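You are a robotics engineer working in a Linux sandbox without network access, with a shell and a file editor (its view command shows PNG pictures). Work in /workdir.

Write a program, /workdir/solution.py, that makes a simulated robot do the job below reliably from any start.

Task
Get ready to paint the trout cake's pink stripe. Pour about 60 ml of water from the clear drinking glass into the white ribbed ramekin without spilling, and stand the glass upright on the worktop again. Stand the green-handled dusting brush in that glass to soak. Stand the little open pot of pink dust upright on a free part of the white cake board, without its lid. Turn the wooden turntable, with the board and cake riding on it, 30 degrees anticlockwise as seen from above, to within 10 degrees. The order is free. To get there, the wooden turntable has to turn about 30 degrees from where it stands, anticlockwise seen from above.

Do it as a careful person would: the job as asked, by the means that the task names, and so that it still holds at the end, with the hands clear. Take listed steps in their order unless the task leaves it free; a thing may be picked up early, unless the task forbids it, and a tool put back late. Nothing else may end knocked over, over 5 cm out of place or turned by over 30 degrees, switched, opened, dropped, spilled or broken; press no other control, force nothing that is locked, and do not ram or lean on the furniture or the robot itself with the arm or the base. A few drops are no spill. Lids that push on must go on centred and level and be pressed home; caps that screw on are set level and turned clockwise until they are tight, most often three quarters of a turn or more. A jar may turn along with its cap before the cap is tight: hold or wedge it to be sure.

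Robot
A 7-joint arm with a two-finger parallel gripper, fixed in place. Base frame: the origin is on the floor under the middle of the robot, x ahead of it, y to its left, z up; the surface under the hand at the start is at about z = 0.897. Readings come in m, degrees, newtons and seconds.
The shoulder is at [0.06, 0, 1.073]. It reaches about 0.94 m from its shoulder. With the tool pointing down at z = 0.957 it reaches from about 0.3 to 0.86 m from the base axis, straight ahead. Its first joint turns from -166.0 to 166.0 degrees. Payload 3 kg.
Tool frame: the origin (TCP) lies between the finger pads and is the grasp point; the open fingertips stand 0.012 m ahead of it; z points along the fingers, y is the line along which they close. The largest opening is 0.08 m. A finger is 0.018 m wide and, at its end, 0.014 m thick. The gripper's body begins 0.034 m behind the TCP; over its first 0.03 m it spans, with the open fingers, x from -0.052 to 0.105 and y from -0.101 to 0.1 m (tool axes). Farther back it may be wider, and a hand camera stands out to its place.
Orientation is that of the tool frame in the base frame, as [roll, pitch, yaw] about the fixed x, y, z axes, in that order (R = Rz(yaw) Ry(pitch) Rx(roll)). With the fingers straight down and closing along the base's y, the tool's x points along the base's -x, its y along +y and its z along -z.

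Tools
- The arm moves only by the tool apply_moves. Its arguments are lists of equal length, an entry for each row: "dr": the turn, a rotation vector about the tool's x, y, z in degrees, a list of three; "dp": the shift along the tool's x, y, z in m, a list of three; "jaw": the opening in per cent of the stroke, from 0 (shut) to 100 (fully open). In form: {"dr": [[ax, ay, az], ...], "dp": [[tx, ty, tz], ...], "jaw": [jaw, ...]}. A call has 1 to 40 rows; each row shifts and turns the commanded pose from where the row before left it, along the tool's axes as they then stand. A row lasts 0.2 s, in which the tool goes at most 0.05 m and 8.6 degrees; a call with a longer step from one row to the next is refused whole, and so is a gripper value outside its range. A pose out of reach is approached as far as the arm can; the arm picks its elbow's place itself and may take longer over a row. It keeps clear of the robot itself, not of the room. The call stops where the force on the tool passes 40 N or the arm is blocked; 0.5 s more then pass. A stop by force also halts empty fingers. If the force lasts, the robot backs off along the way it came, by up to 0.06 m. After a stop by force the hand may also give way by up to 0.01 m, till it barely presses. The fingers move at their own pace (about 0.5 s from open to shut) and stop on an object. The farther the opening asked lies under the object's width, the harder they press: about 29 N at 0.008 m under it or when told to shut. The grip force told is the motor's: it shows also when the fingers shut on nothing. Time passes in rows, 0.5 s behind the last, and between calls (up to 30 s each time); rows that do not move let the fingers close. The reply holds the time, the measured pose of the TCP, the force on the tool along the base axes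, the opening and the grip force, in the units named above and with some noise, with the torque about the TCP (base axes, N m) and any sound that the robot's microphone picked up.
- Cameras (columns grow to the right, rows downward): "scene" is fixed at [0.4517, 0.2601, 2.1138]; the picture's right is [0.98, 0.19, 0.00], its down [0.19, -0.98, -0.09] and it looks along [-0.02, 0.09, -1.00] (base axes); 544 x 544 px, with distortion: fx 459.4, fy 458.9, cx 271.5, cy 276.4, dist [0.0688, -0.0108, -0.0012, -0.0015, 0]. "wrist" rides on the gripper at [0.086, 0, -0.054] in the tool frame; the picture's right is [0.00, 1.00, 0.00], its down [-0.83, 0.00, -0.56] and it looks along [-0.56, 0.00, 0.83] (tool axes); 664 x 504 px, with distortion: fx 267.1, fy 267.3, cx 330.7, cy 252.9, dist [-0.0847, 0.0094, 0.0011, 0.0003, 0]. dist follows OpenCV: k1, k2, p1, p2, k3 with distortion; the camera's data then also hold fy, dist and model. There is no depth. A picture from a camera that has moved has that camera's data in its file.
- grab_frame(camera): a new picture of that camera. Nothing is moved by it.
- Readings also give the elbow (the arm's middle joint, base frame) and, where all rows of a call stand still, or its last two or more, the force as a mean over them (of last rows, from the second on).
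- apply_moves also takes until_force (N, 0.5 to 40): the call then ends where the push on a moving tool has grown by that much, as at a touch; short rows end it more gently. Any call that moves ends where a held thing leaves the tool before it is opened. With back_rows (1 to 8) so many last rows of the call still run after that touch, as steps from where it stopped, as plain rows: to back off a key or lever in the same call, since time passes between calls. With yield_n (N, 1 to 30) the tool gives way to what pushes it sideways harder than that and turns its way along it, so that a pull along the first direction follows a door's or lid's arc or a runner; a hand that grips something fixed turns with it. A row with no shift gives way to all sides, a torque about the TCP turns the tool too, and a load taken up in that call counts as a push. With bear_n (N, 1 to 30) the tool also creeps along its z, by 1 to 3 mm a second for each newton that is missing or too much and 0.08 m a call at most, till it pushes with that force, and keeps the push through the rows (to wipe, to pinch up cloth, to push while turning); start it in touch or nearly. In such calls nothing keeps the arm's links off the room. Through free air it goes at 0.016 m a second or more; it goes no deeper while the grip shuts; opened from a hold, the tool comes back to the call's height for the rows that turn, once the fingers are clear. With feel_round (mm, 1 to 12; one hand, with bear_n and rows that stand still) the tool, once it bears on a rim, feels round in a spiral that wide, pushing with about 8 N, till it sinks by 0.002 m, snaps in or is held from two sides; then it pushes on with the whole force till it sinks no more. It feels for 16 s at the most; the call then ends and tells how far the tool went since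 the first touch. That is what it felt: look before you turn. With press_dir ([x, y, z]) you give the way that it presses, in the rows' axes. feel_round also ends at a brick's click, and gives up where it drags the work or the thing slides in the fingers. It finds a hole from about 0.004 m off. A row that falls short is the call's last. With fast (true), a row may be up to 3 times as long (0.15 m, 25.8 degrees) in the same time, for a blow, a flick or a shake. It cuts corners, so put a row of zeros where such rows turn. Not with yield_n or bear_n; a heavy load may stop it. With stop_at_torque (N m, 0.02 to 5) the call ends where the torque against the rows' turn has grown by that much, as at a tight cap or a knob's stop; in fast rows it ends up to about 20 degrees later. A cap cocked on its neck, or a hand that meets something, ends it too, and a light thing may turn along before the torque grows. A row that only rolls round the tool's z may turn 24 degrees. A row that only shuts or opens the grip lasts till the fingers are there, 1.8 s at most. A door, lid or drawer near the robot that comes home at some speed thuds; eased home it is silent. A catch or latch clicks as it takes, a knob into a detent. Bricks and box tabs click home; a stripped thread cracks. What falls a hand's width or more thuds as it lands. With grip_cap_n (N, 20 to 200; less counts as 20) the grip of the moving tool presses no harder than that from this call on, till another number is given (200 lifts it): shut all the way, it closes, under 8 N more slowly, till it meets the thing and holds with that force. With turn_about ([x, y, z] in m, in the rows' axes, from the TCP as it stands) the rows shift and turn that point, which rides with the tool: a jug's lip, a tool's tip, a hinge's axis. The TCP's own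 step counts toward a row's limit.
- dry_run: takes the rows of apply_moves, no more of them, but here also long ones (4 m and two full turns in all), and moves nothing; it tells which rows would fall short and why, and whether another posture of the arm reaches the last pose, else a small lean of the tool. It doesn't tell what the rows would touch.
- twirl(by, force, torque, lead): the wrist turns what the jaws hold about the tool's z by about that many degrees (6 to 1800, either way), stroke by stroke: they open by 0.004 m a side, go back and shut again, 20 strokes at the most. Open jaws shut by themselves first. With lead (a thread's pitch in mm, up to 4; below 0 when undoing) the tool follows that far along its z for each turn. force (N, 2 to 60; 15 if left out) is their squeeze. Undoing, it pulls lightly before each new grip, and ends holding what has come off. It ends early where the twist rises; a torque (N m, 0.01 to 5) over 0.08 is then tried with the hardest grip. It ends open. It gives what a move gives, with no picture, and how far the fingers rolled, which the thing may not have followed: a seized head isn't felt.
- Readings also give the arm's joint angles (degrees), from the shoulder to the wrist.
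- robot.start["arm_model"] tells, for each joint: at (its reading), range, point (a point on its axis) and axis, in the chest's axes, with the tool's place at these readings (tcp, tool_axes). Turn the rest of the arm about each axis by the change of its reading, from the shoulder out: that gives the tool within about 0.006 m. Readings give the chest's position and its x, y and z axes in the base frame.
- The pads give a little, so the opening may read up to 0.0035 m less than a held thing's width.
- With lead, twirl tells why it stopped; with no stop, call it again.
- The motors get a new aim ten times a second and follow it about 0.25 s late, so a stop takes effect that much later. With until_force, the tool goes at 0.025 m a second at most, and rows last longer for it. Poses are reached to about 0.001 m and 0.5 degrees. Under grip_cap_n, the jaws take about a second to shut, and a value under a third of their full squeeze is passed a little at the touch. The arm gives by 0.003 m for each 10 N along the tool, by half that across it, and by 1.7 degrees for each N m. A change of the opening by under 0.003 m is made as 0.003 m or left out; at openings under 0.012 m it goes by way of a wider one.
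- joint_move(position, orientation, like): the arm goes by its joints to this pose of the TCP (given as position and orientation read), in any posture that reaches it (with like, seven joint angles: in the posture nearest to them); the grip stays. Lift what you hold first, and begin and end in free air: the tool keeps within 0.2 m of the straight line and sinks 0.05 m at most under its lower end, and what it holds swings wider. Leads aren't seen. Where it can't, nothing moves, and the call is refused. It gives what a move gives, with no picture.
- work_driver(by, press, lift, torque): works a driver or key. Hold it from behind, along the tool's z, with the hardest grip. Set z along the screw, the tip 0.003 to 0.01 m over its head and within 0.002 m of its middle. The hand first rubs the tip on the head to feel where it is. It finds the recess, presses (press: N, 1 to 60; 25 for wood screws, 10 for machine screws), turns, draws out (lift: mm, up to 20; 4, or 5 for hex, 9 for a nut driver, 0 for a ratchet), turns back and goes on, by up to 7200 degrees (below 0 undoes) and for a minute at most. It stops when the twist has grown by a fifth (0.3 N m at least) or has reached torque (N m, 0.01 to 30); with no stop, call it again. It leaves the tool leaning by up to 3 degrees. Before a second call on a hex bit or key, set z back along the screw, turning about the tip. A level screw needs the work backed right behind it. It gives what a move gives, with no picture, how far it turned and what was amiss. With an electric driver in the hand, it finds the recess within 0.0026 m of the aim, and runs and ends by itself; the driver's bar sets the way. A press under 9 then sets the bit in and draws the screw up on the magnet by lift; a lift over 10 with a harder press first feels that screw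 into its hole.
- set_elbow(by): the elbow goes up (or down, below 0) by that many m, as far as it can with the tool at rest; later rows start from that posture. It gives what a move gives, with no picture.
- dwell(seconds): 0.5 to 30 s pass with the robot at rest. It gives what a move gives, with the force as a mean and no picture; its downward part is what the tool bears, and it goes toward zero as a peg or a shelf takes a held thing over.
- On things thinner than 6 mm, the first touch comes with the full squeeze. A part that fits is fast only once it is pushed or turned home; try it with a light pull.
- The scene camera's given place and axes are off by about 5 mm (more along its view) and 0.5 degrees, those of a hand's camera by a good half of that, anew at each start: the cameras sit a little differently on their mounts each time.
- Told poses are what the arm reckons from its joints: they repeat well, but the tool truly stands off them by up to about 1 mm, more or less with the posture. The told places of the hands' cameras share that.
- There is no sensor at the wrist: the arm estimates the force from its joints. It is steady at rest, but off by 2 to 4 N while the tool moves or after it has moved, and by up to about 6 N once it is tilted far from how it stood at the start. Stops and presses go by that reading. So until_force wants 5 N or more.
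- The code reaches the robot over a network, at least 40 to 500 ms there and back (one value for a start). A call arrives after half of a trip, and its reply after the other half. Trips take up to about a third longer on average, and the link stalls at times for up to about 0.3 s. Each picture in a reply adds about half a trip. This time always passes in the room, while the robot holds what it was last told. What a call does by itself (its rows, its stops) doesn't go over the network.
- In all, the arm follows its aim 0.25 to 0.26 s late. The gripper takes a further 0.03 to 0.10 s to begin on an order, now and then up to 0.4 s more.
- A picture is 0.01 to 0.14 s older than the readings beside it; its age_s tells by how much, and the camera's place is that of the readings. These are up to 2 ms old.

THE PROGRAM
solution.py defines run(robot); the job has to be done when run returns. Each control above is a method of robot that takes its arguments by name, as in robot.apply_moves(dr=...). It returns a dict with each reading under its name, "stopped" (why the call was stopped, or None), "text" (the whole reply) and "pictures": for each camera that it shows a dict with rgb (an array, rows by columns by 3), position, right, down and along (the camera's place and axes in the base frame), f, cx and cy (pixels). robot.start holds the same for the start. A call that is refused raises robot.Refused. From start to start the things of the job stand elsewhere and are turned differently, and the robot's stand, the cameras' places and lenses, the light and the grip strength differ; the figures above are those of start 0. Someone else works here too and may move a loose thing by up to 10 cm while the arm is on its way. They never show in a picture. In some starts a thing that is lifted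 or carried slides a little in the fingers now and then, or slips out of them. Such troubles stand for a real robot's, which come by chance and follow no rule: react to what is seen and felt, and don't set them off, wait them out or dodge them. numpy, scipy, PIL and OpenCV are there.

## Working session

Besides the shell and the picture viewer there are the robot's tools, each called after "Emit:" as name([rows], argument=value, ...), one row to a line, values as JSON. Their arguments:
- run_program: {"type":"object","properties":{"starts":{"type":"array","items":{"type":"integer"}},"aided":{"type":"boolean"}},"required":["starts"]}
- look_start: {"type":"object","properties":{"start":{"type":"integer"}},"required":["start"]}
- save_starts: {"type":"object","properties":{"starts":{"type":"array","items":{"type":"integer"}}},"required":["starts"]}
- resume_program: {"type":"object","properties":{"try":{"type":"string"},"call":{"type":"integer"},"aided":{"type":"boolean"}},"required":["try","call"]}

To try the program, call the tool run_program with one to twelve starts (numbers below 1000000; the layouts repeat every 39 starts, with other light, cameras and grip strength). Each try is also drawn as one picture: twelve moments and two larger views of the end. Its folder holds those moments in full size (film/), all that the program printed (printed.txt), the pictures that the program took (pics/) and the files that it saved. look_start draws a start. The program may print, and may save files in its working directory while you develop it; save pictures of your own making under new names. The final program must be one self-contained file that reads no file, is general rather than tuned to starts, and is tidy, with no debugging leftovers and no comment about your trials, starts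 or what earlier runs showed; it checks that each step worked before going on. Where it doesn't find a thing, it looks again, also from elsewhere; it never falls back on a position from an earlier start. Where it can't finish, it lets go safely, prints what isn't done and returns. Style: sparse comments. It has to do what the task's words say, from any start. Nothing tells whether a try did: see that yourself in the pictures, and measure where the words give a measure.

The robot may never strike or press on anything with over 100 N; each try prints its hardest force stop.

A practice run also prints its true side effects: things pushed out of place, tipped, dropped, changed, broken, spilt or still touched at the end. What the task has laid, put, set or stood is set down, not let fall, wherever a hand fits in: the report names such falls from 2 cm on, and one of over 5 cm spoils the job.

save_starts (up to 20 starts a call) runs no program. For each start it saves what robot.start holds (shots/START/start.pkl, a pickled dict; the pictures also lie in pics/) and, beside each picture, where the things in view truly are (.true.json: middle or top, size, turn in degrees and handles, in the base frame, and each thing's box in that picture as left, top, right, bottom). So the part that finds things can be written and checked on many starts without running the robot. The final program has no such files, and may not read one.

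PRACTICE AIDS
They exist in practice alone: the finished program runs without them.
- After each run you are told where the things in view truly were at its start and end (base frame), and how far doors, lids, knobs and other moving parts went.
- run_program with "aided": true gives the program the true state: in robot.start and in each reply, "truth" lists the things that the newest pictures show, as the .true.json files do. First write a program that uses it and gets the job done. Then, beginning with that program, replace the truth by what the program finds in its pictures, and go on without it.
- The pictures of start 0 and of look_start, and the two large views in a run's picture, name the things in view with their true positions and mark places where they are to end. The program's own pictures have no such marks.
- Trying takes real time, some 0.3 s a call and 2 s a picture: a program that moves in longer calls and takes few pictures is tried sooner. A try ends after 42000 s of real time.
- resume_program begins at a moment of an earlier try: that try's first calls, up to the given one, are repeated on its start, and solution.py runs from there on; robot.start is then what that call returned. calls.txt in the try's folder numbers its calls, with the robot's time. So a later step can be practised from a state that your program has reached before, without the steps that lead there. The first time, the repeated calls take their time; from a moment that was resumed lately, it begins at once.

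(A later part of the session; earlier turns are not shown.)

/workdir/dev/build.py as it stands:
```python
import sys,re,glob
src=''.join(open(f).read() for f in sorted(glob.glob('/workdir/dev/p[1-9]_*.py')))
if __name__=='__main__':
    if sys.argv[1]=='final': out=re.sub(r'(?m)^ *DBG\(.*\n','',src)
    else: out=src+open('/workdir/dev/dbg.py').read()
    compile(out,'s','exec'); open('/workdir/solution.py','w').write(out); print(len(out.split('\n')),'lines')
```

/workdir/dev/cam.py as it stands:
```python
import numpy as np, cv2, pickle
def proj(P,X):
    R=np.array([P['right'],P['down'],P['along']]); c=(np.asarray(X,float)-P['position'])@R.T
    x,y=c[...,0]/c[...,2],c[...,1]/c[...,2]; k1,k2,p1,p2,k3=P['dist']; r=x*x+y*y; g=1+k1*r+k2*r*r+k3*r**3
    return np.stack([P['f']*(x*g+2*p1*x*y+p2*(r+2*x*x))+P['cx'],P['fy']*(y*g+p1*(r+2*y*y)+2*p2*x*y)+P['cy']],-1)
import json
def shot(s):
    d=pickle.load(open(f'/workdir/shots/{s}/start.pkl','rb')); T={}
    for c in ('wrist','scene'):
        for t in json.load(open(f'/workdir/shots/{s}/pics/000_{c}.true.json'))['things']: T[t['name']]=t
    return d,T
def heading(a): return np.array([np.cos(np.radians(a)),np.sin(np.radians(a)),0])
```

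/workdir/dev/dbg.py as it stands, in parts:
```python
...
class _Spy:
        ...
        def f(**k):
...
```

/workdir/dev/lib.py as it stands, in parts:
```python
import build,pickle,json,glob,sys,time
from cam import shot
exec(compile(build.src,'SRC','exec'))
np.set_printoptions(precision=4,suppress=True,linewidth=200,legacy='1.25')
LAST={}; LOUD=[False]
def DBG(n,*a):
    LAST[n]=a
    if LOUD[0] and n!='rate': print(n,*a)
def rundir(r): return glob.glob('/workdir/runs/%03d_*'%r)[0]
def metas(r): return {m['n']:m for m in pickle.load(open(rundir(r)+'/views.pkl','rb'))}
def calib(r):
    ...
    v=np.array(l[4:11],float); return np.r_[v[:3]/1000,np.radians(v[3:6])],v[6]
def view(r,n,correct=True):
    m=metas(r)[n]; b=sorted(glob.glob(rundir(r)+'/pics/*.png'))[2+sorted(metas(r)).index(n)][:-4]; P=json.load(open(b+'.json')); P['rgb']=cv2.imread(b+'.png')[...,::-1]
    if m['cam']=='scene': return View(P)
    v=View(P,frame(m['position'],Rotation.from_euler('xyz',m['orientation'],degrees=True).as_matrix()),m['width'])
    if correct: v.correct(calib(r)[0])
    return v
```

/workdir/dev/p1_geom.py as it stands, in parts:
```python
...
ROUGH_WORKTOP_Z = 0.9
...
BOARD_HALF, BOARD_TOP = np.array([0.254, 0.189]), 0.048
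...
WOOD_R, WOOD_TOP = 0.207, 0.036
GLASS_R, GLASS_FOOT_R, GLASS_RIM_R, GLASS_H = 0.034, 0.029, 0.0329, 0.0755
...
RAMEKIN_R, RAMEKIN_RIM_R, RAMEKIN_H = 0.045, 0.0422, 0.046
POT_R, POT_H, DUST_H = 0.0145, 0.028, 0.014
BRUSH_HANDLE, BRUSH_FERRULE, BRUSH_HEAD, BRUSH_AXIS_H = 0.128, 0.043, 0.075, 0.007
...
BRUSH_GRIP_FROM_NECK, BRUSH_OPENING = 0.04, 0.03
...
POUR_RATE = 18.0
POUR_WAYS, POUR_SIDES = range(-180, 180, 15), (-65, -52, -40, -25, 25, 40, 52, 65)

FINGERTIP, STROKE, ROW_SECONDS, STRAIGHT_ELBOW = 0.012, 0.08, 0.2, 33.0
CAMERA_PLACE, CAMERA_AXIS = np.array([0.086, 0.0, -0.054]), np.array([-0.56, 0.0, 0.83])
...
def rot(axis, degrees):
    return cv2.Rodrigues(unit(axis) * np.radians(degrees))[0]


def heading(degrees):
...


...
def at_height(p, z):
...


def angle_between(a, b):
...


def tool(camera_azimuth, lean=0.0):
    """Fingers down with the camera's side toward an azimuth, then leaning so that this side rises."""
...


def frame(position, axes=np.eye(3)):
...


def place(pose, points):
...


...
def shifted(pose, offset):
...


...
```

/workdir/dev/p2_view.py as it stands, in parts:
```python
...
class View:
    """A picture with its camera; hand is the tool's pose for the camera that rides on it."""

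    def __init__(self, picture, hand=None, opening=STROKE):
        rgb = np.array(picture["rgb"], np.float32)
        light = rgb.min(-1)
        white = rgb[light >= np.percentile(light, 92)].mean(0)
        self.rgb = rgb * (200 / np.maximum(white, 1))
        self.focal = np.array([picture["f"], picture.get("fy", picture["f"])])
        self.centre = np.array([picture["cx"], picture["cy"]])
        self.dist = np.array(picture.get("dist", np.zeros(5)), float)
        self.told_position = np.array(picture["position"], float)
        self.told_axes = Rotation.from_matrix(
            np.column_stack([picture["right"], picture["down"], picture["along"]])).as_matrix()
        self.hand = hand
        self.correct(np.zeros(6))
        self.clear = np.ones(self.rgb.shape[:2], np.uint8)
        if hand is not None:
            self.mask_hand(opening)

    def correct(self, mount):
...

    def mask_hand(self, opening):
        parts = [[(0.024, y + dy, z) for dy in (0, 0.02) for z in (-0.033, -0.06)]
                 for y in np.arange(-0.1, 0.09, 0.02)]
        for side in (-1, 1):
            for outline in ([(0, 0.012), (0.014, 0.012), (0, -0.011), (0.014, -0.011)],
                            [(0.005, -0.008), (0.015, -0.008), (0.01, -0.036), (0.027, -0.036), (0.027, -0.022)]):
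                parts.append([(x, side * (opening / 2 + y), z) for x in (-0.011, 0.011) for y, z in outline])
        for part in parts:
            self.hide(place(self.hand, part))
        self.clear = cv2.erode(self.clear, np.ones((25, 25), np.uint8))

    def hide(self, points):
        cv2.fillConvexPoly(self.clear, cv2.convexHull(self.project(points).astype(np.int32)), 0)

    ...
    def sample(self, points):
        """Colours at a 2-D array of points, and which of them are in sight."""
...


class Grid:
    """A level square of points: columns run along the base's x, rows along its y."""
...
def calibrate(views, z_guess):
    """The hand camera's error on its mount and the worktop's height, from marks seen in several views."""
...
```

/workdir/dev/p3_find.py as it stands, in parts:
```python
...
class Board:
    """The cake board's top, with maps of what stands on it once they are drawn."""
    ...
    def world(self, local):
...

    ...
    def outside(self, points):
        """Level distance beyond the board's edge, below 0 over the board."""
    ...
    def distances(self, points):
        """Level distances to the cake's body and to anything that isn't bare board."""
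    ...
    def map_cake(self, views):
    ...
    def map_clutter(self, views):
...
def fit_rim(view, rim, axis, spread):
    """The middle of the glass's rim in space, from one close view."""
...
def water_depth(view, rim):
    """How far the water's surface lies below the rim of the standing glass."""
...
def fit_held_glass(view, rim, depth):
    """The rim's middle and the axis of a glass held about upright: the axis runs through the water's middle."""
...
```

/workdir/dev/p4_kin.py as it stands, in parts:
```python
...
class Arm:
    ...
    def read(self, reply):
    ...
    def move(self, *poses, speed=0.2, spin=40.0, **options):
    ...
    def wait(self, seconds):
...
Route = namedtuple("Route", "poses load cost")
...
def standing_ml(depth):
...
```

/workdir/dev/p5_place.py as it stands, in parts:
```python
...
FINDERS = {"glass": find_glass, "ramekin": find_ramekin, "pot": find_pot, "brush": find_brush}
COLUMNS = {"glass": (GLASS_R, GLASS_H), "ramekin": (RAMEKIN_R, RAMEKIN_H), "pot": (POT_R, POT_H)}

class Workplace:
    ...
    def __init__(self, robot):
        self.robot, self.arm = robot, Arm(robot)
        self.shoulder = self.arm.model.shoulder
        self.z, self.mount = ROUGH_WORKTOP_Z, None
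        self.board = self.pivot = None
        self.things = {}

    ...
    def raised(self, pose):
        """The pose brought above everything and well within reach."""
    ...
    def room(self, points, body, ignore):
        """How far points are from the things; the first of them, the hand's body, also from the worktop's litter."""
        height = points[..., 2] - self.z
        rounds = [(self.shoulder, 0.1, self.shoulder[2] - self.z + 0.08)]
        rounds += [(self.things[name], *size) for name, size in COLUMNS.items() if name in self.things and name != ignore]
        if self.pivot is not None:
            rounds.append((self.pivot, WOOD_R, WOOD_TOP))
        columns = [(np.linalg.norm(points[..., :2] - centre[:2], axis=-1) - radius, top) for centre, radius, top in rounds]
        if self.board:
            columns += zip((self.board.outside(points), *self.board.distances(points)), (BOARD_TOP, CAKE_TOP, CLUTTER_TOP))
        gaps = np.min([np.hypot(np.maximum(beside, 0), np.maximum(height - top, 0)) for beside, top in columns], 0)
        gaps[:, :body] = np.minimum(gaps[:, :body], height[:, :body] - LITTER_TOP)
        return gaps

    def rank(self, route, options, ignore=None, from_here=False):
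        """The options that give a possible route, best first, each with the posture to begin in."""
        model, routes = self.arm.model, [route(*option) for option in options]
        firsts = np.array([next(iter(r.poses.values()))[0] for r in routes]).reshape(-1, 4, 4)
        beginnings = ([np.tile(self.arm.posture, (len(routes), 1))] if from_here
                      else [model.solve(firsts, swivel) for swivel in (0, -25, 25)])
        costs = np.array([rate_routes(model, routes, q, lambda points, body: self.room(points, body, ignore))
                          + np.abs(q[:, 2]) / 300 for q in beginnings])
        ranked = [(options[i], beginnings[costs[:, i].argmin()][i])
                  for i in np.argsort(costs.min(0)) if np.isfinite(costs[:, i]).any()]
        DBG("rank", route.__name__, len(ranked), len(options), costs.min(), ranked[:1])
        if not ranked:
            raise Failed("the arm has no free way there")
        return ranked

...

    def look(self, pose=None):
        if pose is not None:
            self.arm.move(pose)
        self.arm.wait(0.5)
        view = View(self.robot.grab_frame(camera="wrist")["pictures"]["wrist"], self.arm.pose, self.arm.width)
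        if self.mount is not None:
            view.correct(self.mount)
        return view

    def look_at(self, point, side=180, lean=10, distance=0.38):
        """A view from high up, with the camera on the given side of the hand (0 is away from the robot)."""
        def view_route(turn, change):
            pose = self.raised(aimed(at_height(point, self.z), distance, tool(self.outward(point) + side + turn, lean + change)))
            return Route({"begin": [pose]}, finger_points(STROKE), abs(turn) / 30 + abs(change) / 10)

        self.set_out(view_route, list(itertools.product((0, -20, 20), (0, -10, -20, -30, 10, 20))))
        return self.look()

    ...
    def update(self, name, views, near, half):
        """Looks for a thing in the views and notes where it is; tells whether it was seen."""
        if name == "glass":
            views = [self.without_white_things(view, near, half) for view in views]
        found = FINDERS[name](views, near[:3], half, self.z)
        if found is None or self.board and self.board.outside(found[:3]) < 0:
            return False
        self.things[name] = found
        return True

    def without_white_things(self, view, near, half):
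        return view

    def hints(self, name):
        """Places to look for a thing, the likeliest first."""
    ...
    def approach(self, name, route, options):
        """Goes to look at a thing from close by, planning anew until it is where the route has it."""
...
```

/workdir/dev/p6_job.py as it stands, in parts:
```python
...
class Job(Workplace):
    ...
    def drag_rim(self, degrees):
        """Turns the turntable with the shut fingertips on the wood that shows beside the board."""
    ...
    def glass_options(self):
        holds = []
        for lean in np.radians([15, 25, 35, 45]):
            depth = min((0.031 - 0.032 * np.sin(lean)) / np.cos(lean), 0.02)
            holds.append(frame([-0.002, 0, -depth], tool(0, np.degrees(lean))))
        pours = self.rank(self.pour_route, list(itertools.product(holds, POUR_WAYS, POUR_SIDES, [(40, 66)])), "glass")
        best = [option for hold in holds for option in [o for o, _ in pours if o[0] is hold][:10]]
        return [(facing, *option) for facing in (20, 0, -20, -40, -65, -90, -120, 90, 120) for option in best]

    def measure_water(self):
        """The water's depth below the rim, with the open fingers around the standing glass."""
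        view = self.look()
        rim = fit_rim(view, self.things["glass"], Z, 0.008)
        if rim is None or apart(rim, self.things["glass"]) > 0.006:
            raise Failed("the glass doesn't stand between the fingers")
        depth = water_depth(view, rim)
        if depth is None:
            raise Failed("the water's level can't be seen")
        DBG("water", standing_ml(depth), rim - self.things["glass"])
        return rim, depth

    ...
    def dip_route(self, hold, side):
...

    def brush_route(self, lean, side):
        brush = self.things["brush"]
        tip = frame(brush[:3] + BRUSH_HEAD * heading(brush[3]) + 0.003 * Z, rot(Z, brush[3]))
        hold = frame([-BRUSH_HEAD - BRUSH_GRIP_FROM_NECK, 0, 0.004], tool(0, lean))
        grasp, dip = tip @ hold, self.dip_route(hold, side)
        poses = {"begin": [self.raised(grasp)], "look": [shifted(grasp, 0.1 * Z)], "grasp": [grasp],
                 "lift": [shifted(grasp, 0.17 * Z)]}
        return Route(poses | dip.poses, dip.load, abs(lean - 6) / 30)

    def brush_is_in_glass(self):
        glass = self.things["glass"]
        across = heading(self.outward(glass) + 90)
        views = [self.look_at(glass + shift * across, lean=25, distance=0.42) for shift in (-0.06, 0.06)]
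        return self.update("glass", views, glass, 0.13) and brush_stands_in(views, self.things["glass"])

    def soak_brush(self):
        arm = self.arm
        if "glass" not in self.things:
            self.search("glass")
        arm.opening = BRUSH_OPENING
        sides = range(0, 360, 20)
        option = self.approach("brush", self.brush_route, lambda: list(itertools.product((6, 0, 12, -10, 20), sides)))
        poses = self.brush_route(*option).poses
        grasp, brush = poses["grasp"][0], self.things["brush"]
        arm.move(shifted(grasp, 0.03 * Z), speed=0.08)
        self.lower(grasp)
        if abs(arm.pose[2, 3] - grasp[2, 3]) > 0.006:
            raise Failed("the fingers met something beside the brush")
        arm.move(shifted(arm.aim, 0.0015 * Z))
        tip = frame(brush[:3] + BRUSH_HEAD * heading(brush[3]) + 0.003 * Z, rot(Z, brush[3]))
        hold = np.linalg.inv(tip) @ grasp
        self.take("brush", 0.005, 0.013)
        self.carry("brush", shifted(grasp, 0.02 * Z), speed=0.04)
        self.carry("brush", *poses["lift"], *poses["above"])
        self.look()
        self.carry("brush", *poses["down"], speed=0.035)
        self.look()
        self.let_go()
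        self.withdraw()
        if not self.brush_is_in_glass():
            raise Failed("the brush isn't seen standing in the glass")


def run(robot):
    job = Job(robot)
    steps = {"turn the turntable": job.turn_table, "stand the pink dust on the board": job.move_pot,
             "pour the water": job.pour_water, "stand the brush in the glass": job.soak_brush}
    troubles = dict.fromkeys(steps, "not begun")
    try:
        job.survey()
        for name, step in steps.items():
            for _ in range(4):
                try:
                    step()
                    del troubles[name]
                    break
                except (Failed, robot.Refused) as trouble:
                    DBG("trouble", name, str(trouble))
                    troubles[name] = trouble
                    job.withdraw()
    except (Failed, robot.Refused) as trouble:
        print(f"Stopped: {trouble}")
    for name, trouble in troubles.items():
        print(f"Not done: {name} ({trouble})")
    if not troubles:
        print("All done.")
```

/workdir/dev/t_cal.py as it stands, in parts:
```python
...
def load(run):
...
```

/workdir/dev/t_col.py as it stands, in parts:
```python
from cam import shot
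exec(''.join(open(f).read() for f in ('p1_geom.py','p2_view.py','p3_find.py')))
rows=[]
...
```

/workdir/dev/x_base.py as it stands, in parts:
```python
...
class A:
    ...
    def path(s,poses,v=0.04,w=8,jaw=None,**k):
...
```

View /workdir/pics/m.png

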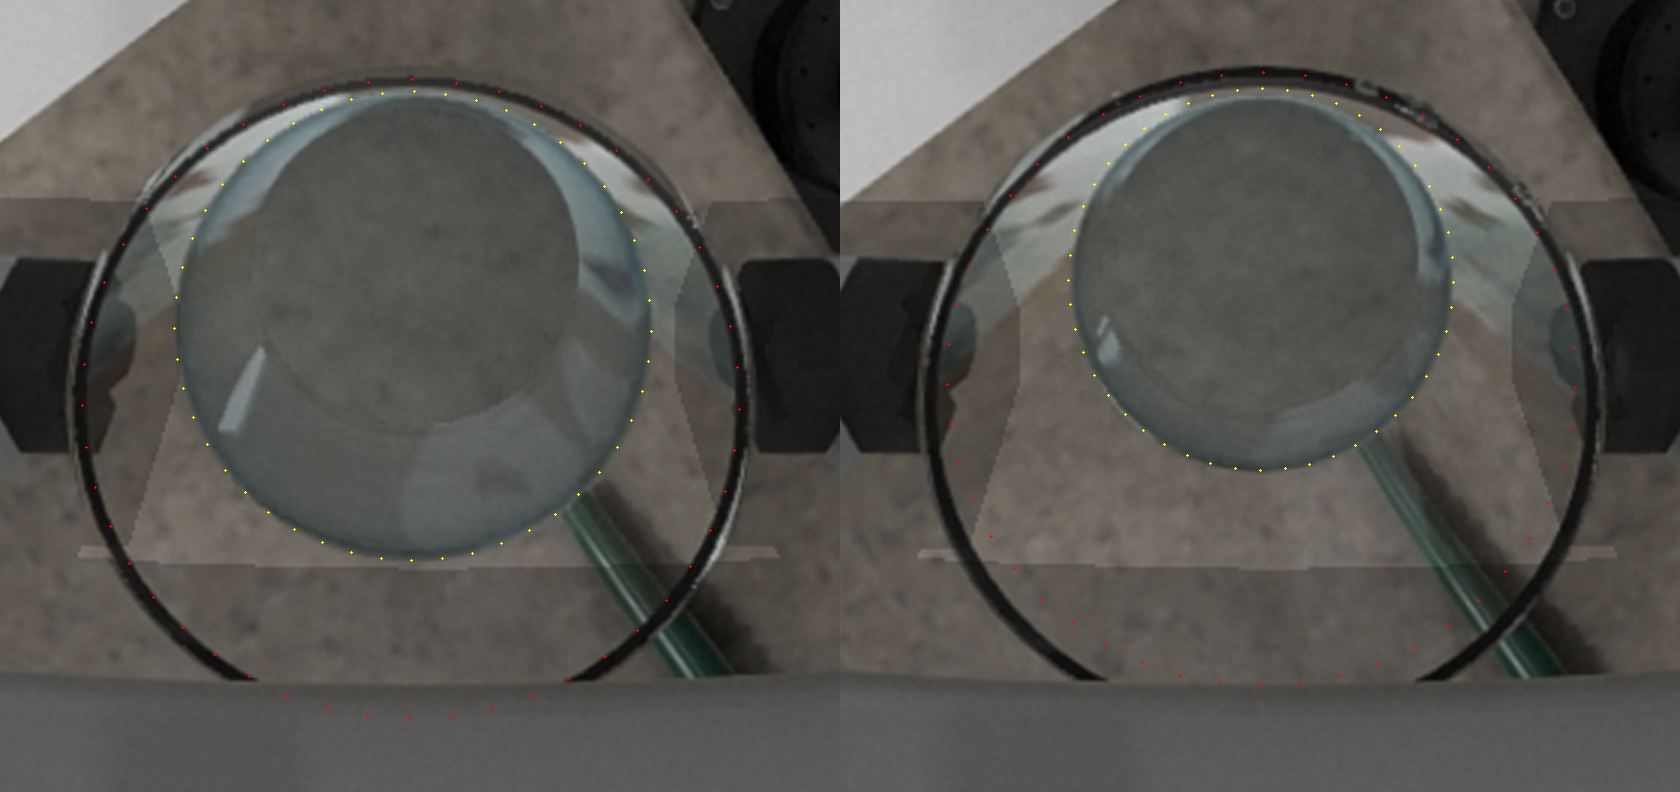

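```bash
cd /workdir/dev; cat > v5.py <<'E'
from lib import *
LOUD[0]=True
for n in (68,85,102):
    v=view(13,n); v.clear[:]=1
    t=[t for t in metas(13)[n]['truth'] if t['name']=='water glass'][0]; print(t['centre'],t['foot_top_z'])
    r=fit_rim(v,at_height(t['centre'],0.9774),Z,0.008); print(standing_ml(water_depth(v,r)))
for n,d in ((74,0.0245),(91,0.044)):
    v=view(13,n); v.clear[:]=1
    t=[t for t in metas(13)[n]['truth'] if t['name']=='water glass'][0]; print(t['centre'],t['foot_top_z'])
    fit_held_glass(v,np.array(t['centre'])+[0.005,0.005,0.04],d)
V=[view(13,n) for n in (27,30)]
b=Board(np.array([0.4831,0.5526,0.9499]),3.97); b.map_cake(V); b.map_clutter(V)
g=Grid(np.zeros(3),0.3,0.001); P=b.world(g.points)[80:-80]
ims=[]
for v in V:
    c,s=v.sample(P); c=c*(0.7+0.3*s[...,None]); a,cl=b.distances(P)
    c[(a>0)&(a<0.004)]=(255,0,0); c[(cl>0)&(cl<0.005)]=(255,255,0); c[np.abs(b.outside(P))<0.0006]=(0,255,0); ims.append(c)
im=np.hstack(ims); 
low=np.hstack([view(13,n).rgb for n in (57,74)]); low=cv2.resize(low,(im.shape[1],int(504*im.shape[1]/1328)))
cv2.imwrite('../pics/m.png',np.vstack([im,low])[...,::-1])
E
python3 v5.py
```

```text
[0.566, 0.069, 0.94] [0.903, 0.978]
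rim [0.5648 0.0694 0.9759] 0.7026064554850261
depth 0.02339999999999997 0.5854055616590711
109.38450071822201
[0.571, 0.061, 0.94] [0.903, 0.978]
rim [0.5701 0.061  0.9764] 0.6632949829101562
depth 0.04319999999999993 0.5600848162615741
54.49598197047578
[0.572, 0.059, 0.94] [0.903, 0.978]
rim [0.5713 0.0583 0.9761] 0.727017593383789
depth 0.04539999999999993 0.5534305431224682
48.71925500816493
[0.71, 0.332, 1.003] [0.965, 1.04]
rim [0.7095 0.3314 1.0381] 0.6247568766276042
rim [0.7096 0.3314 1.0378] 0.634808095296224
rim [0.7096 0.3314 1.0378] 0.6343003590901692
held glass [0.7096 0.3314 1.0378] [ 1.4184 -0.4833] 0.4145991643269857
[0.711, 0.331, 1.004] [0.966, 1.042]
rim [0.71   0.3299 1.0393] 0.5655783335367839
rim [0.71   0.3298 1.0392] 0.5810361862182617
rim [0.71   0.3298 1.0392] 0.5828079223632813
held glass [0.71   0.3298 1.0392] [ 0.4496 -0.5815] 0.5054223237214265[ WARN:0@3.564] global loadsave.cpp:1063 imwrite_ Unsupported depth image for selected encoder is fallbacked to CV_8U.
```

View /workdir/pics/m.png

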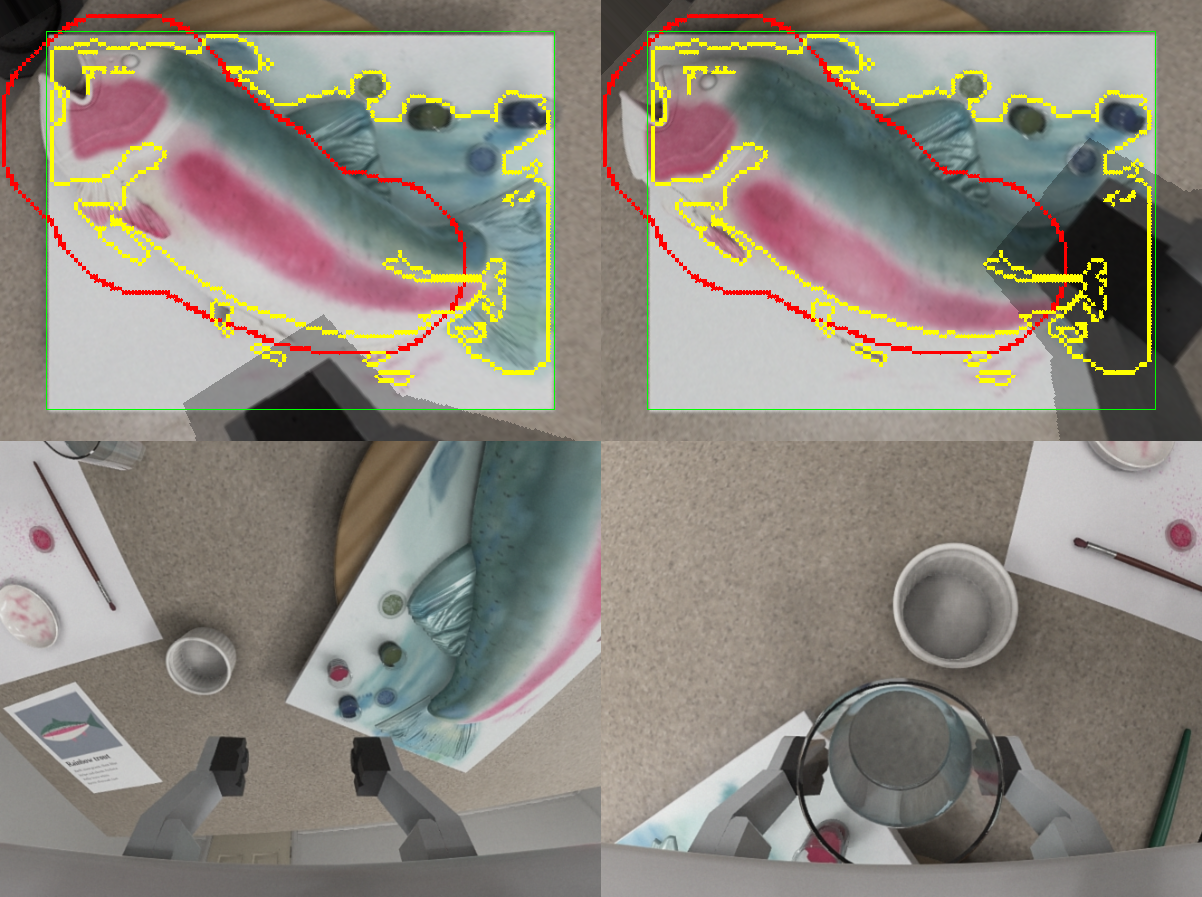

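```bash
cd /workdir/dev; python3 - <<'E'
s=open('p2_view.py').read()
s=s.replace("def __init__(self, picture, hand=None, opening=STROKE):","def __init__(self, picture, mount=np.zeros(6)):")
s=s.replace('''    """A picture with its camera; hand is the tool's pose for the camera that rides on it."""''','''    """A white-balanced picture with its camera."""''')
s=s.replace('''        self.hand = hand
        self.correct(np.zeros(6))
        self.clear = np.ones(self.rgb.shape[:2], np.uint8)
        if hand is not None:
            self.mask_hand(opening)
''','''        self.correct(mount)
        self.clear = np.ones(self.rgb.shape[:2], np.uint8)
''')
s=s.replace("def mask_hand(self, opening):","def hide_hand(self, pose, opening):").replace("place(self.hand, part)","place(pose, part)")
s=s.replace("[(0.024, y + dy, z) for dy in (0, 0.02) for z in (-0.033, -0.06)]","[(0.021, y + dy, z) for dy in (0, 0.02) for z in (-0.034, -0.06)]").replace("np.ones((25, 25), np.uint8))\n\n    def hide(","np.ones((19, 19), np.uint8))\n\n    def hide(")
open('p2_view.py','w').write(s)
s=open('p5_place.py').read()
s=s.replace("self.z, self.mount = ROUGH_WORKTOP_Z, None","self.z, self.mount = ROUGH_WORKTOP_Z, np.zeros(6)")
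old=s[s.index("    def look(self"):s.index("    def look_at")]
s=s.replace(old,'''    def picture(self):
        self.arm.wait(0.5)
        return View(self.robot.grab_frame(camera="wrist")["pictures"]["wrist"], self.mount)

    def look(self, pose=None):
        if pose is not None:
            self.arm.move(pose)
        view = self.picture()
        view.hide_hand(self.arm.pose, self.arm.width)
        return view

''')
s=s.replace('''COLUMNS = {"glass": (GLASS_R, GLASS_H), "ramekin": (RAMEKIN_R, RAMEKIN_H), "pot": (POT_R, POT_H)}''','''# Each round thing's radius, and how far its top stands over the point by which it is noted.
COLUMNS = {"glass": (GLASS_R, 0), "ramekin": (RAMEKIN_R, 0), "pot": (POT_R, POT_H - DUST_H)}''')
s=s.replace('''        rounds += [(self.things[name], *size) for name, size in COLUMNS.items() if name in self.things and name != ignore]
''','''        rounds += [(self.things[name], radius, self.things[name][2] + over - self.z)
                   for name, (radius, over) in COLUMNS.items() if name in self.things and name != ignore]
''')
s=s.replace('''        if name == "glass":
            views = [self.without_white_things(view, near, half) for view in views]
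''','').replace('''    def without_white_things(self, view, near, half):
        return view

''','')
open('p5_place.py','w').write(s)
s=open('p6_job.py').read()
s=s.replace('''        view = self.look()
        rim = fit_rim''','''        view = self.picture()
        rim = fit_rim''').replace('''            view = self.look()
            held =''','''            view = self.picture()
            held =''')
s=s.replace('''job.turn_table, "stand the pink dust on the board": job.move_pot,
             "pour the water": job.pour_water, "stand''','''job.turn_table, "pour the water": job.pour_water,
             "stand the pink dust on the board": job.move_pot, "stand''')
open('p6_job.py','w').write(s)
s=open('lib.py').read()
s=s[:s.index("    v=View(P,frame")]+'''    v=View(P,calib(r)[0] if correct else np.zeros(6)); v.hand=frame(m['position'],Rotation.from_euler('xyz',m['orientation'],degrees=True).as_matrix())
    if mask: v.hide_hand(v.hand,m['width'])
    v.truth={t['name']:t for t in m['truth'] or []}
    return v
'''
s=s.replace("def view(r,n,correct=True)","def view(r,n,correct=True,mask=True)")
open('lib.py','w').write(s)
E
cat > fake.py <<'E'
import lib,sys
from lib import *
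import os
if not os.path.exists('maps.pkl'):
    V=[view(13,n) for n in (27,30)]; b=Board(np.array([0.4831,0.5526,0.9499]),3.97); b.map_cake(V); b.map_clutter(V); pickle.dump((b.to_cake,b.to_clutter),open('maps.pkl','wb'))
MAPS=pickle.load(open('maps.pkl','rb'))
class R0:
    class Refused(Exception): pass
def setup(s,seed=0):
    d,T=shot(s); r=R0(); r.start=d; j=Job(r); j.z=z=T['ramekin']['foot_top_z'][0]
    j.pivot=at_height(T['wooden turntable']['pivot'],z+WOOD_TOP)
    j.board=Board(at_height(T['cake board']['centre'],z+BOARD_TOP),T['cake board']['yaw']-180); j.board.to_cake,j.board.to_clutter=MAPS
    w=T['dusting brush']['yaw']+90
    j.things=dict(glass=at_height(T['water glass']['centre'],z+GLASS_H),ramekin=at_height(T['ramekin']['centre'],z+RAMEKIN_H),pot=at_height(T['pink dust pot']['centre'],z+DUST_H),
      brush=np.append(at_height(T['dusting brush']['centre']+0.028*heading(w),z+BRUSH_AXIS_H),w))
    return j
def turn(j):
    j.board.centre=j.pivot+rot(Z,30)@(j.board.centre-j.pivot); j.board.yaw+=30
def sh(a):
    if isinstance(a,np.ndarray) and a.shape==(4,4): return 'L%.0f'%angle_between(a[:3,2],-Z)
    if isinstance(a,tuple) and isinstance(a[0],np.ndarray): return 'r%.0f'%(a[1]*1000)
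    if isinstance(a,tuple): return ''
    return str(a)
class Stop(Exception): pass
def best(j,f):
    def so(route,options,ignore=None): j.rank(route,options,ignore); raise Stop
    j.set_out=so
    try: f()
    except Stop:
        n,k,N,c,r=LAST['rank']; return '%3d %.1f %-20s'%(k,c,' '.join(map(sh,r[0][0])))
    except Failed as e: return 'FAIL %-23s'%LAST['rank'][0]
if __name__=='__main__':
    for s in (map(int,sys.argv[1:]) if sys.argv[1:] else range(39)):
        t=time.time(); j=setup(s); o=[best(j,lambda:j.drag_rim(30))[:17]]; turn(j)
        o+=[best(j,f) for f in (j.pour_water,j.move_pot,j.soak_brush)]
        print('%2d'%s,'|'.join(o)[:-10],'%.0fs'%(time.time()-t),flush=True)
E
python3 - <<'E'
from lib import *
LOUD[0]=True
for r in ('006_start0',):
    L=pickle.load(open(f'/workdir/runs/{r}/log.pkl','rb')); V=[View(P) for P in L[:7]]
    for v,P in zip(V[:5],L): v.hide_hand(frame(P['tcp'],P['R']),0.08)
    m,z=calibrate(V[:5],0.9); V[6].correct(m)
    rim=fit_rim(V[6],np.array([0.47,0.127,0.972]),Z,0.008); print(standing_ml(water_depth(V[6],rim)))
cv2.imwrite('../pics/m.png',np.hstack([np.clip(view(13,n).rgb,0,255).astype(np.uint8) for n in (119,122)])[...,::-1])
E
export OMP_NUM_THREADS=1; python3 fake.py 0 >/tmp/a0; python3 fake.py $(seq 1 19) >/tmp/a1 & python3 fake.py $(seq 20 38) >/tmp/a2; wait; cat /tmp/a0 /tmp/a1 /tmp/a2
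```

```text
calib 5406 3798 0.15592549694203234 [ 4.104  -0.5975 -1.5756] [-0.0357 -0.0911  0.3794] 0.8973007592754257
rim [0.4698 0.1271 0.9718] 0.7702814737955729
depth 0.02339999999999997 0.5191410488552517
109.38450071822201
 0  12 1.8 0 15 0   |248 2.3 -120 L35 -75 -25    |123 3.4 20 180 r41 90 0.125 | 15 3.5 20 120     10s
 1  11 1.8 0 15 0   |162 2.5 -120 L35 -75 -25    |232 2.5 20 -90 r41 15 0.125 | 11 3.1 12 100     10s
 2  11 1.9 0 15 0   | 83 2.9 -90 L45 -90 40      | 21 4.4 35 0 r61 -90 0.19   | 34 1.2 6 280      4s
 3  11 1.8 0 15 0   |250 2.3 -90 L35 -75 25      | 56 2.9 20 0 r41 0 0.125    | 31 1.1 6 300      7s
 4  11 1.8 0 15 0   |176 2.4 -120 L35 -75 25     |208 2.8 20 180 r41 90 0.125 | 31 1.5 12 280     12s
 5  11 1.8 0 15 0   |229 2.3 -90 L35 -75 25      |120 2.8 5 -30 r41 -90 0.125 | 32 1.1 6 260      8s
 6  11 1.8 0 15 0   | 15 6.2 -90 L45 -90 65      | 52 3.0 20 -30 r41 15 0.125 | 31 1.0 6 240      4s
 7  11 1.8 0 15 0   | 34 3.5 -90 L45 -90 52      | 21 4.0 35 -30 r61 -90 0.19 | 34 1.0 6 240      4s
 8  11 1.9 0 15 0   | 75 2.8 -90 L45 -90 40      |117 3.0 20 -60 r41 90 0.125 | 29 1.1 12 240     6s
 9  11 1.8 0 15 0   |246 2.3 -90 L35 -75 25      | 58 3.2 20 -30 r41 -30 0.125| 32 1.1 6 280      7s
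10  11 1.8 0 15 0   | 17 6.2 -90 L45 -90 65      |192 2.9 5 -30 r41 -30 0.125 | 33 1.0 12 260     7s
11  11 1.8 0 15 0   |260 2.3 -120 L35 -75 -25    | 71 3.1 20 -30 r41 0 0.125  | 34 1.2 6 300      8s
12  11 1.9 0 15 0   | 77 2.9 -90 L45 -75 40      |149 2.5 5 -60 r41 -135 0.125| 35 1.2 6 300      8s
13  11 1.8 0 15 0   | 60 3.2 -90 L45 -75 40      |209 2.6 20 90 r41 90 0.125  | 30 1.1 6 300      8s
14  11 1.8 0 15 0   |226 2.3 -120 L35 -75 -25    |200 2.7 5 -60 r41 -135 0.125| 18 2.4 12 260     10s
15  11 1.8 0 15 0   | 54 3.4 -90 L45 -90 52      | 18 4.9 35 0 r41 0 0.125    | 28 1.1 12 260     4s
16  11 1.8 0 15 0   |201 2.3 -90 L35 -75 25      | 55 3.1 20 0 r41 0 0.125    | 30 1.2 6 280      6s
17  11 1.9 0 15 0   |213 2.4 -90 L35 -75 25      |229 2.1 5 -135 r41 -135 0.125| 31 1.4 12 240     11s
18  11 1.8 0 15 0   | 79 2.9 -90 L45 -75 40      |160 2.7 5 -60 r41 -90 0.125 | 30 1.2 6 300      7s
19  12 1.8 0 15 0   |130 2.6 -90 L35 -90 40      |116 2.8 20 -30 r41 0 0.125  | 32 1.2 6 260      7s
20  11 1.9 0 15 0   |239 2.3 -90 L35 -75 25      |205 2.6 20 90 r41 90 0.125  | 32 1.1 6 260      10s
21  11 1.9 0 15 0   |252 2.3 -120 L35 -75 -25    | 54 3.0 20 0 r41 0 0.125    | 35 1.2 6 300      7s
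22  11 1.9 0 15 0   |223 2.4 -120 L35 -75 25     | 59 2.6 20 -60 r41 90 0.125 | 31 1.7 12 280     8s
23  11 1.9 0 15 0   |216 2.3 -90 L35 -75 25      |218 2.5 20 90 r41 90 0.125  | 31 1.1 6 260      10s
24  11 1.9 0 15 0   | 78 2.9 -90 L45 -75 40      |180 2.8 5 -30 r41 -30 0.125 | 33 1.1 6 280      8s
25  11 2.2 0 15 0   |260 2.2 -120 L35 -75 -25    | 68 2.9 20 -60 r41 90 0.125 | 36 1.5 6 280      8s
26  11 1.8 0 15 0   |248 2.4 -120 L35 -90 25     |220 2.5 5 -60 r41 -135 0.125| 25 2.2 12 240     10s
27  11 1.8 0 15 0   |FAIL pour_route             |151 2.5 5 -30 r41 -30 0.125 | 35 0.9 6 240      6s
28  11 1.8 0 15 0   |238 2.3 -90 L35 -75 25      | 21 3.8 35 -30 r61 -90 0.19 | 32 1.0 6 280      6s
29  11 1.9 0 15 0   |145 2.5 -90 L35 -90 40      | 46 3.1 20 0 r41 0 0.125    | 29 1.2 12 260     6s
30  11 1.8 0 15 0   |235 2.3 -90 L35 -75 25      | 58 2.9 20 -30 r41 0 0.125  | 32 1.0 6 280      7s
31  11 1.9 0 15 0   | 85 2.8 -90 L45 -90 40      |119 2.8 5 -30 r41 -30 0.125 | 33 1.0 6 260      7s
32  11 1.8 0 15 0   | 35 3.4 -90 L45 -90 52      | 25 4.4 20 0 r41 0 0.125    | 37 1.0 12 240     4s
33  11 1.9 0 15 0   |242 2.4 -120 L35 -75 25     | 46 3.3 20 0 r41 0 0.125    | 36 1.3 6 300      7s
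34  11 1.9 0 15 0   |222 2.3 -120 L35 -75 -25    |127 2.3 5 -30 r41 -135 0.125| 31 1.8 12 280     9s
35  11 1.8 0 15 0   |233 2.4 -120 L35 -75 25     | 55 2.9 20 -30 r41 0 0.125  | 31 1.4 12 280     7s
36  11 1.8 0 15 0   |264 2.2 -120 L35 -75 -25    | 60 2.8 20 -60 r41 90 0.125 | 32 1.4 12 240     7s
37  12 1.8 0 15 0   |268 2.2 -120 L35 -75 -25    |214 2.7 5 -60 r41 15 0.125  |FAIL brush_route   13s
38  12 1.8 0 15 0   |150 2.7 -120 L35 -75 -25    |258 2.7 5 -90 r41 15 0.125  |FAIL brush_route   13s
```

View /workdir/pics/m.png

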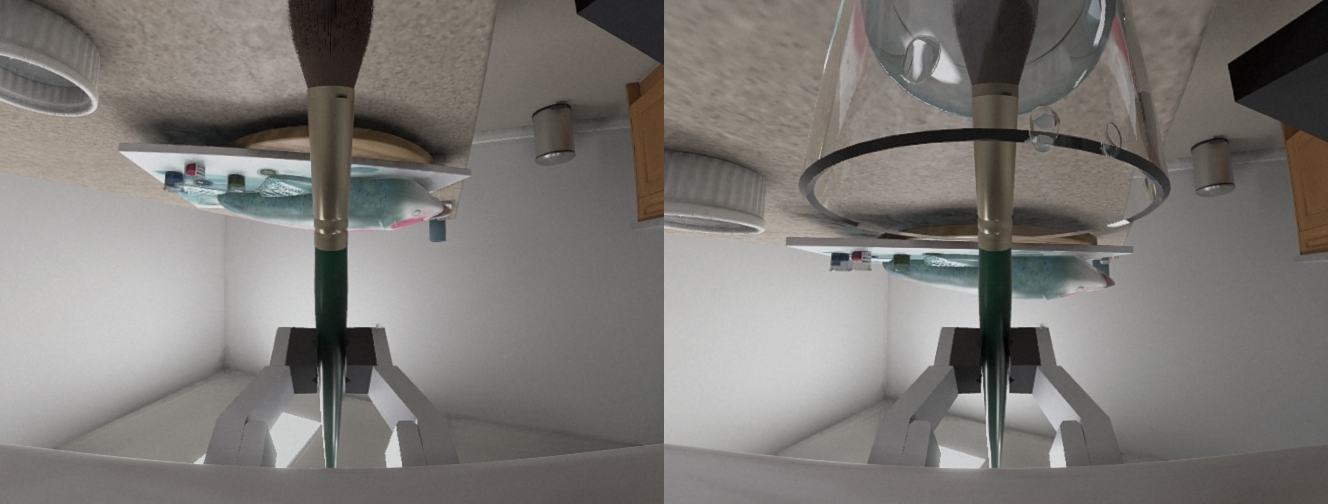

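```bash
cd /workdir/dev; python3 - <<'E'
s=open('p5_place.py').read()
s=s.replace("for swivel in (0, -25, 25)]","for swivel in (0, -25, 25, -50, 50)]")
open('p5_place.py','w').write(s)
s=open('p1_geom.py').read()
s=s.replace("(-65, -52, -40, -25, 25, 40, 52, 65)","(-75, -65, -52, -40, -25, 25, 40, 52, 65, 75)")
open('p1_geom.py','w').write(s)
s=open('p6_job.py').read()
old=s[s.index("        for lean in np.radians([15"):s.index("        pours = self.rank")]
s=s.replace(old,'''        for lean, behind in ((15, 0.002), (25, 0.002), (35, 0.002), (45, 0.003), (55, 0.0045)):
            axes = tool(0, lean)
            depth = (PALM - 0.003 - (GLASS_R - behind) * axes[0, 2]) / -axes[2, 2]
            holds.append(frame([-behind, 0, -min(depth, 0.02)], axes))
''')
old=s[s.index("    def brush_route"):s.index("    def brush_is_in_glass")]
s=s.replace(old,'''    def brush_route(self, hold, side):
        brush = self.things["brush"]
        grasp = frame(brush[:3] + BRUSH_HEAD * heading(brush[3]) + 0.003 * Z, rot(Z, brush[3])) @ hold
        dip = self.dip_route(hold, side)
        poses = {"begin": [self.raised(grasp)], "look": [shifted(grasp, 0.1 * Z)], "grasp": [grasp],
                 "lift": [shifted(grasp, 0.17 * Z)]}
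        return Route(poses | dip.poses, dip.load, abs(hold[2, 0] - 0.1) * 2 + (hold[0, 0] < 0) * 2)

''')
s=s.replace('''        sides = range(0, 360, 20)
        option = self.approach("brush", self.brush_route, lambda: list(itertools.product((6, 0, 12, -10, 20), sides)))
''','''        holds = [frame([-BRUSH_HEAD - BRUSH_GRIP_FROM_NECK, 0, 0.004], tool(facing, lean))
                 for facing in (0, 180) for lean in (-10, 0, 6, 12, 20)]
        option = self.approach("brush", self.brush_route, lambda: list(itertools.product(holds, range(0, 360, 20))))
''')
s=s.replace('''        tip = frame(brush[:3] + BRUSH_HEAD * heading(brush[3]) + 0.003 * Z, rot(Z, brush[3]))
        hold = np.linalg.inv(tip) @ grasp
''','').replace('grasp, brush = poses["grasp"][0], self.things["brush"]','grasp = poses["grasp"][0]')
open('p6_job.py','w').write(s)
s=open('p1_geom.py').read()
s=s.replace("FINGERTIP, STROKE, ROW_SECONDS, STRAIGHT_ELBOW = 0.012, 0.08, 0.2, 33.0","FINGERTIP, PALM, STROKE = 0.012, 0.034, 0.08\nROW_SECONDS, STRAIGHT_ELBOW = 0.2, 33.0")
open('p1_geom.py','w').write(s)
s=open('fake.py').read()
s=s.replace("return 'L%.0f'%angle_between(a[:3,2],-Z)","return 'LB'[int(a[0,0]<0)]+'%.0f'%np.degrees(np.arcsin(a[2,0]))").replace("' '.join(map(sh,r[0][0])))","' '.join(map(sh,r[0][0]))+' s%.0f'%r[0][1][2])").replace("[:-10]","")
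open('fake.py','w').write(s)
E
export OMP_NUM_THREADS=1; python3 fake.py 0 1 6 7 >/tmp/a1 & python3 fake.py 15 27 37 38 >/tmp/a2; wait; cat /tmp/a1 /tmp/a2; python3 build.py dbg
```

```text
 0  12 1.8 0 15 0 s0|328 2.3 -120 L35 -75 -25  s6|190 3.4 20 180 r41 90 0.125 s0| 86 2.5 L12 120 s32          19s
 1  11 1.8 0 15 0 s-|227 2.5 -120 L35 -75 -25  s7|232 2.5 20 -90 r41 15 0.125 s49| 16 2.1 L12 100 s32          17s
 6  11 1.8 0 15 0 s-| 51 4.2 -90 L55 -90 52  s-24| 59 3.0 20 -30 r41 15 0.125 s25| 66 1.0 L6 240 s-1           8s
 7  11 1.8 0 15 0 s-| 72 3.5 -90 L45 -90 52  s2  | 21 4.0 35 -30 r61 -90 0.19 s-1| 68 1.0 L6 240 s-1           8s
15  11 1.8 0 15 0 s-|101 3.4 -90 L45 -90 52  s7  | 18 4.9 35 0 r41 0 0.125 s-0| 68 1.1 L12 260 s-3          8s
27  11 1.8 0 15 0 s0| 15 6.3 -65 L55 -90 65  s-53|151 2.5 5 -30 r41 -30 0.125 s-0| 58 1.0 L6 240 s-1           11s
37  12 1.8 0 15 0 s-|324 2.2 -120 L35 -75 -25  s4|222 2.7 5 -60 r41 15 0.125 s21| 63 3.5 B0 100 s0            22s
38  12 1.8 0 15 0 s0|189 2.7 -120 L35 -75 -25  s7|260 2.7 5 -90 r41 15 0.125 s22| 21 3.0 L6 0 s-37            22s
1373 lines
```

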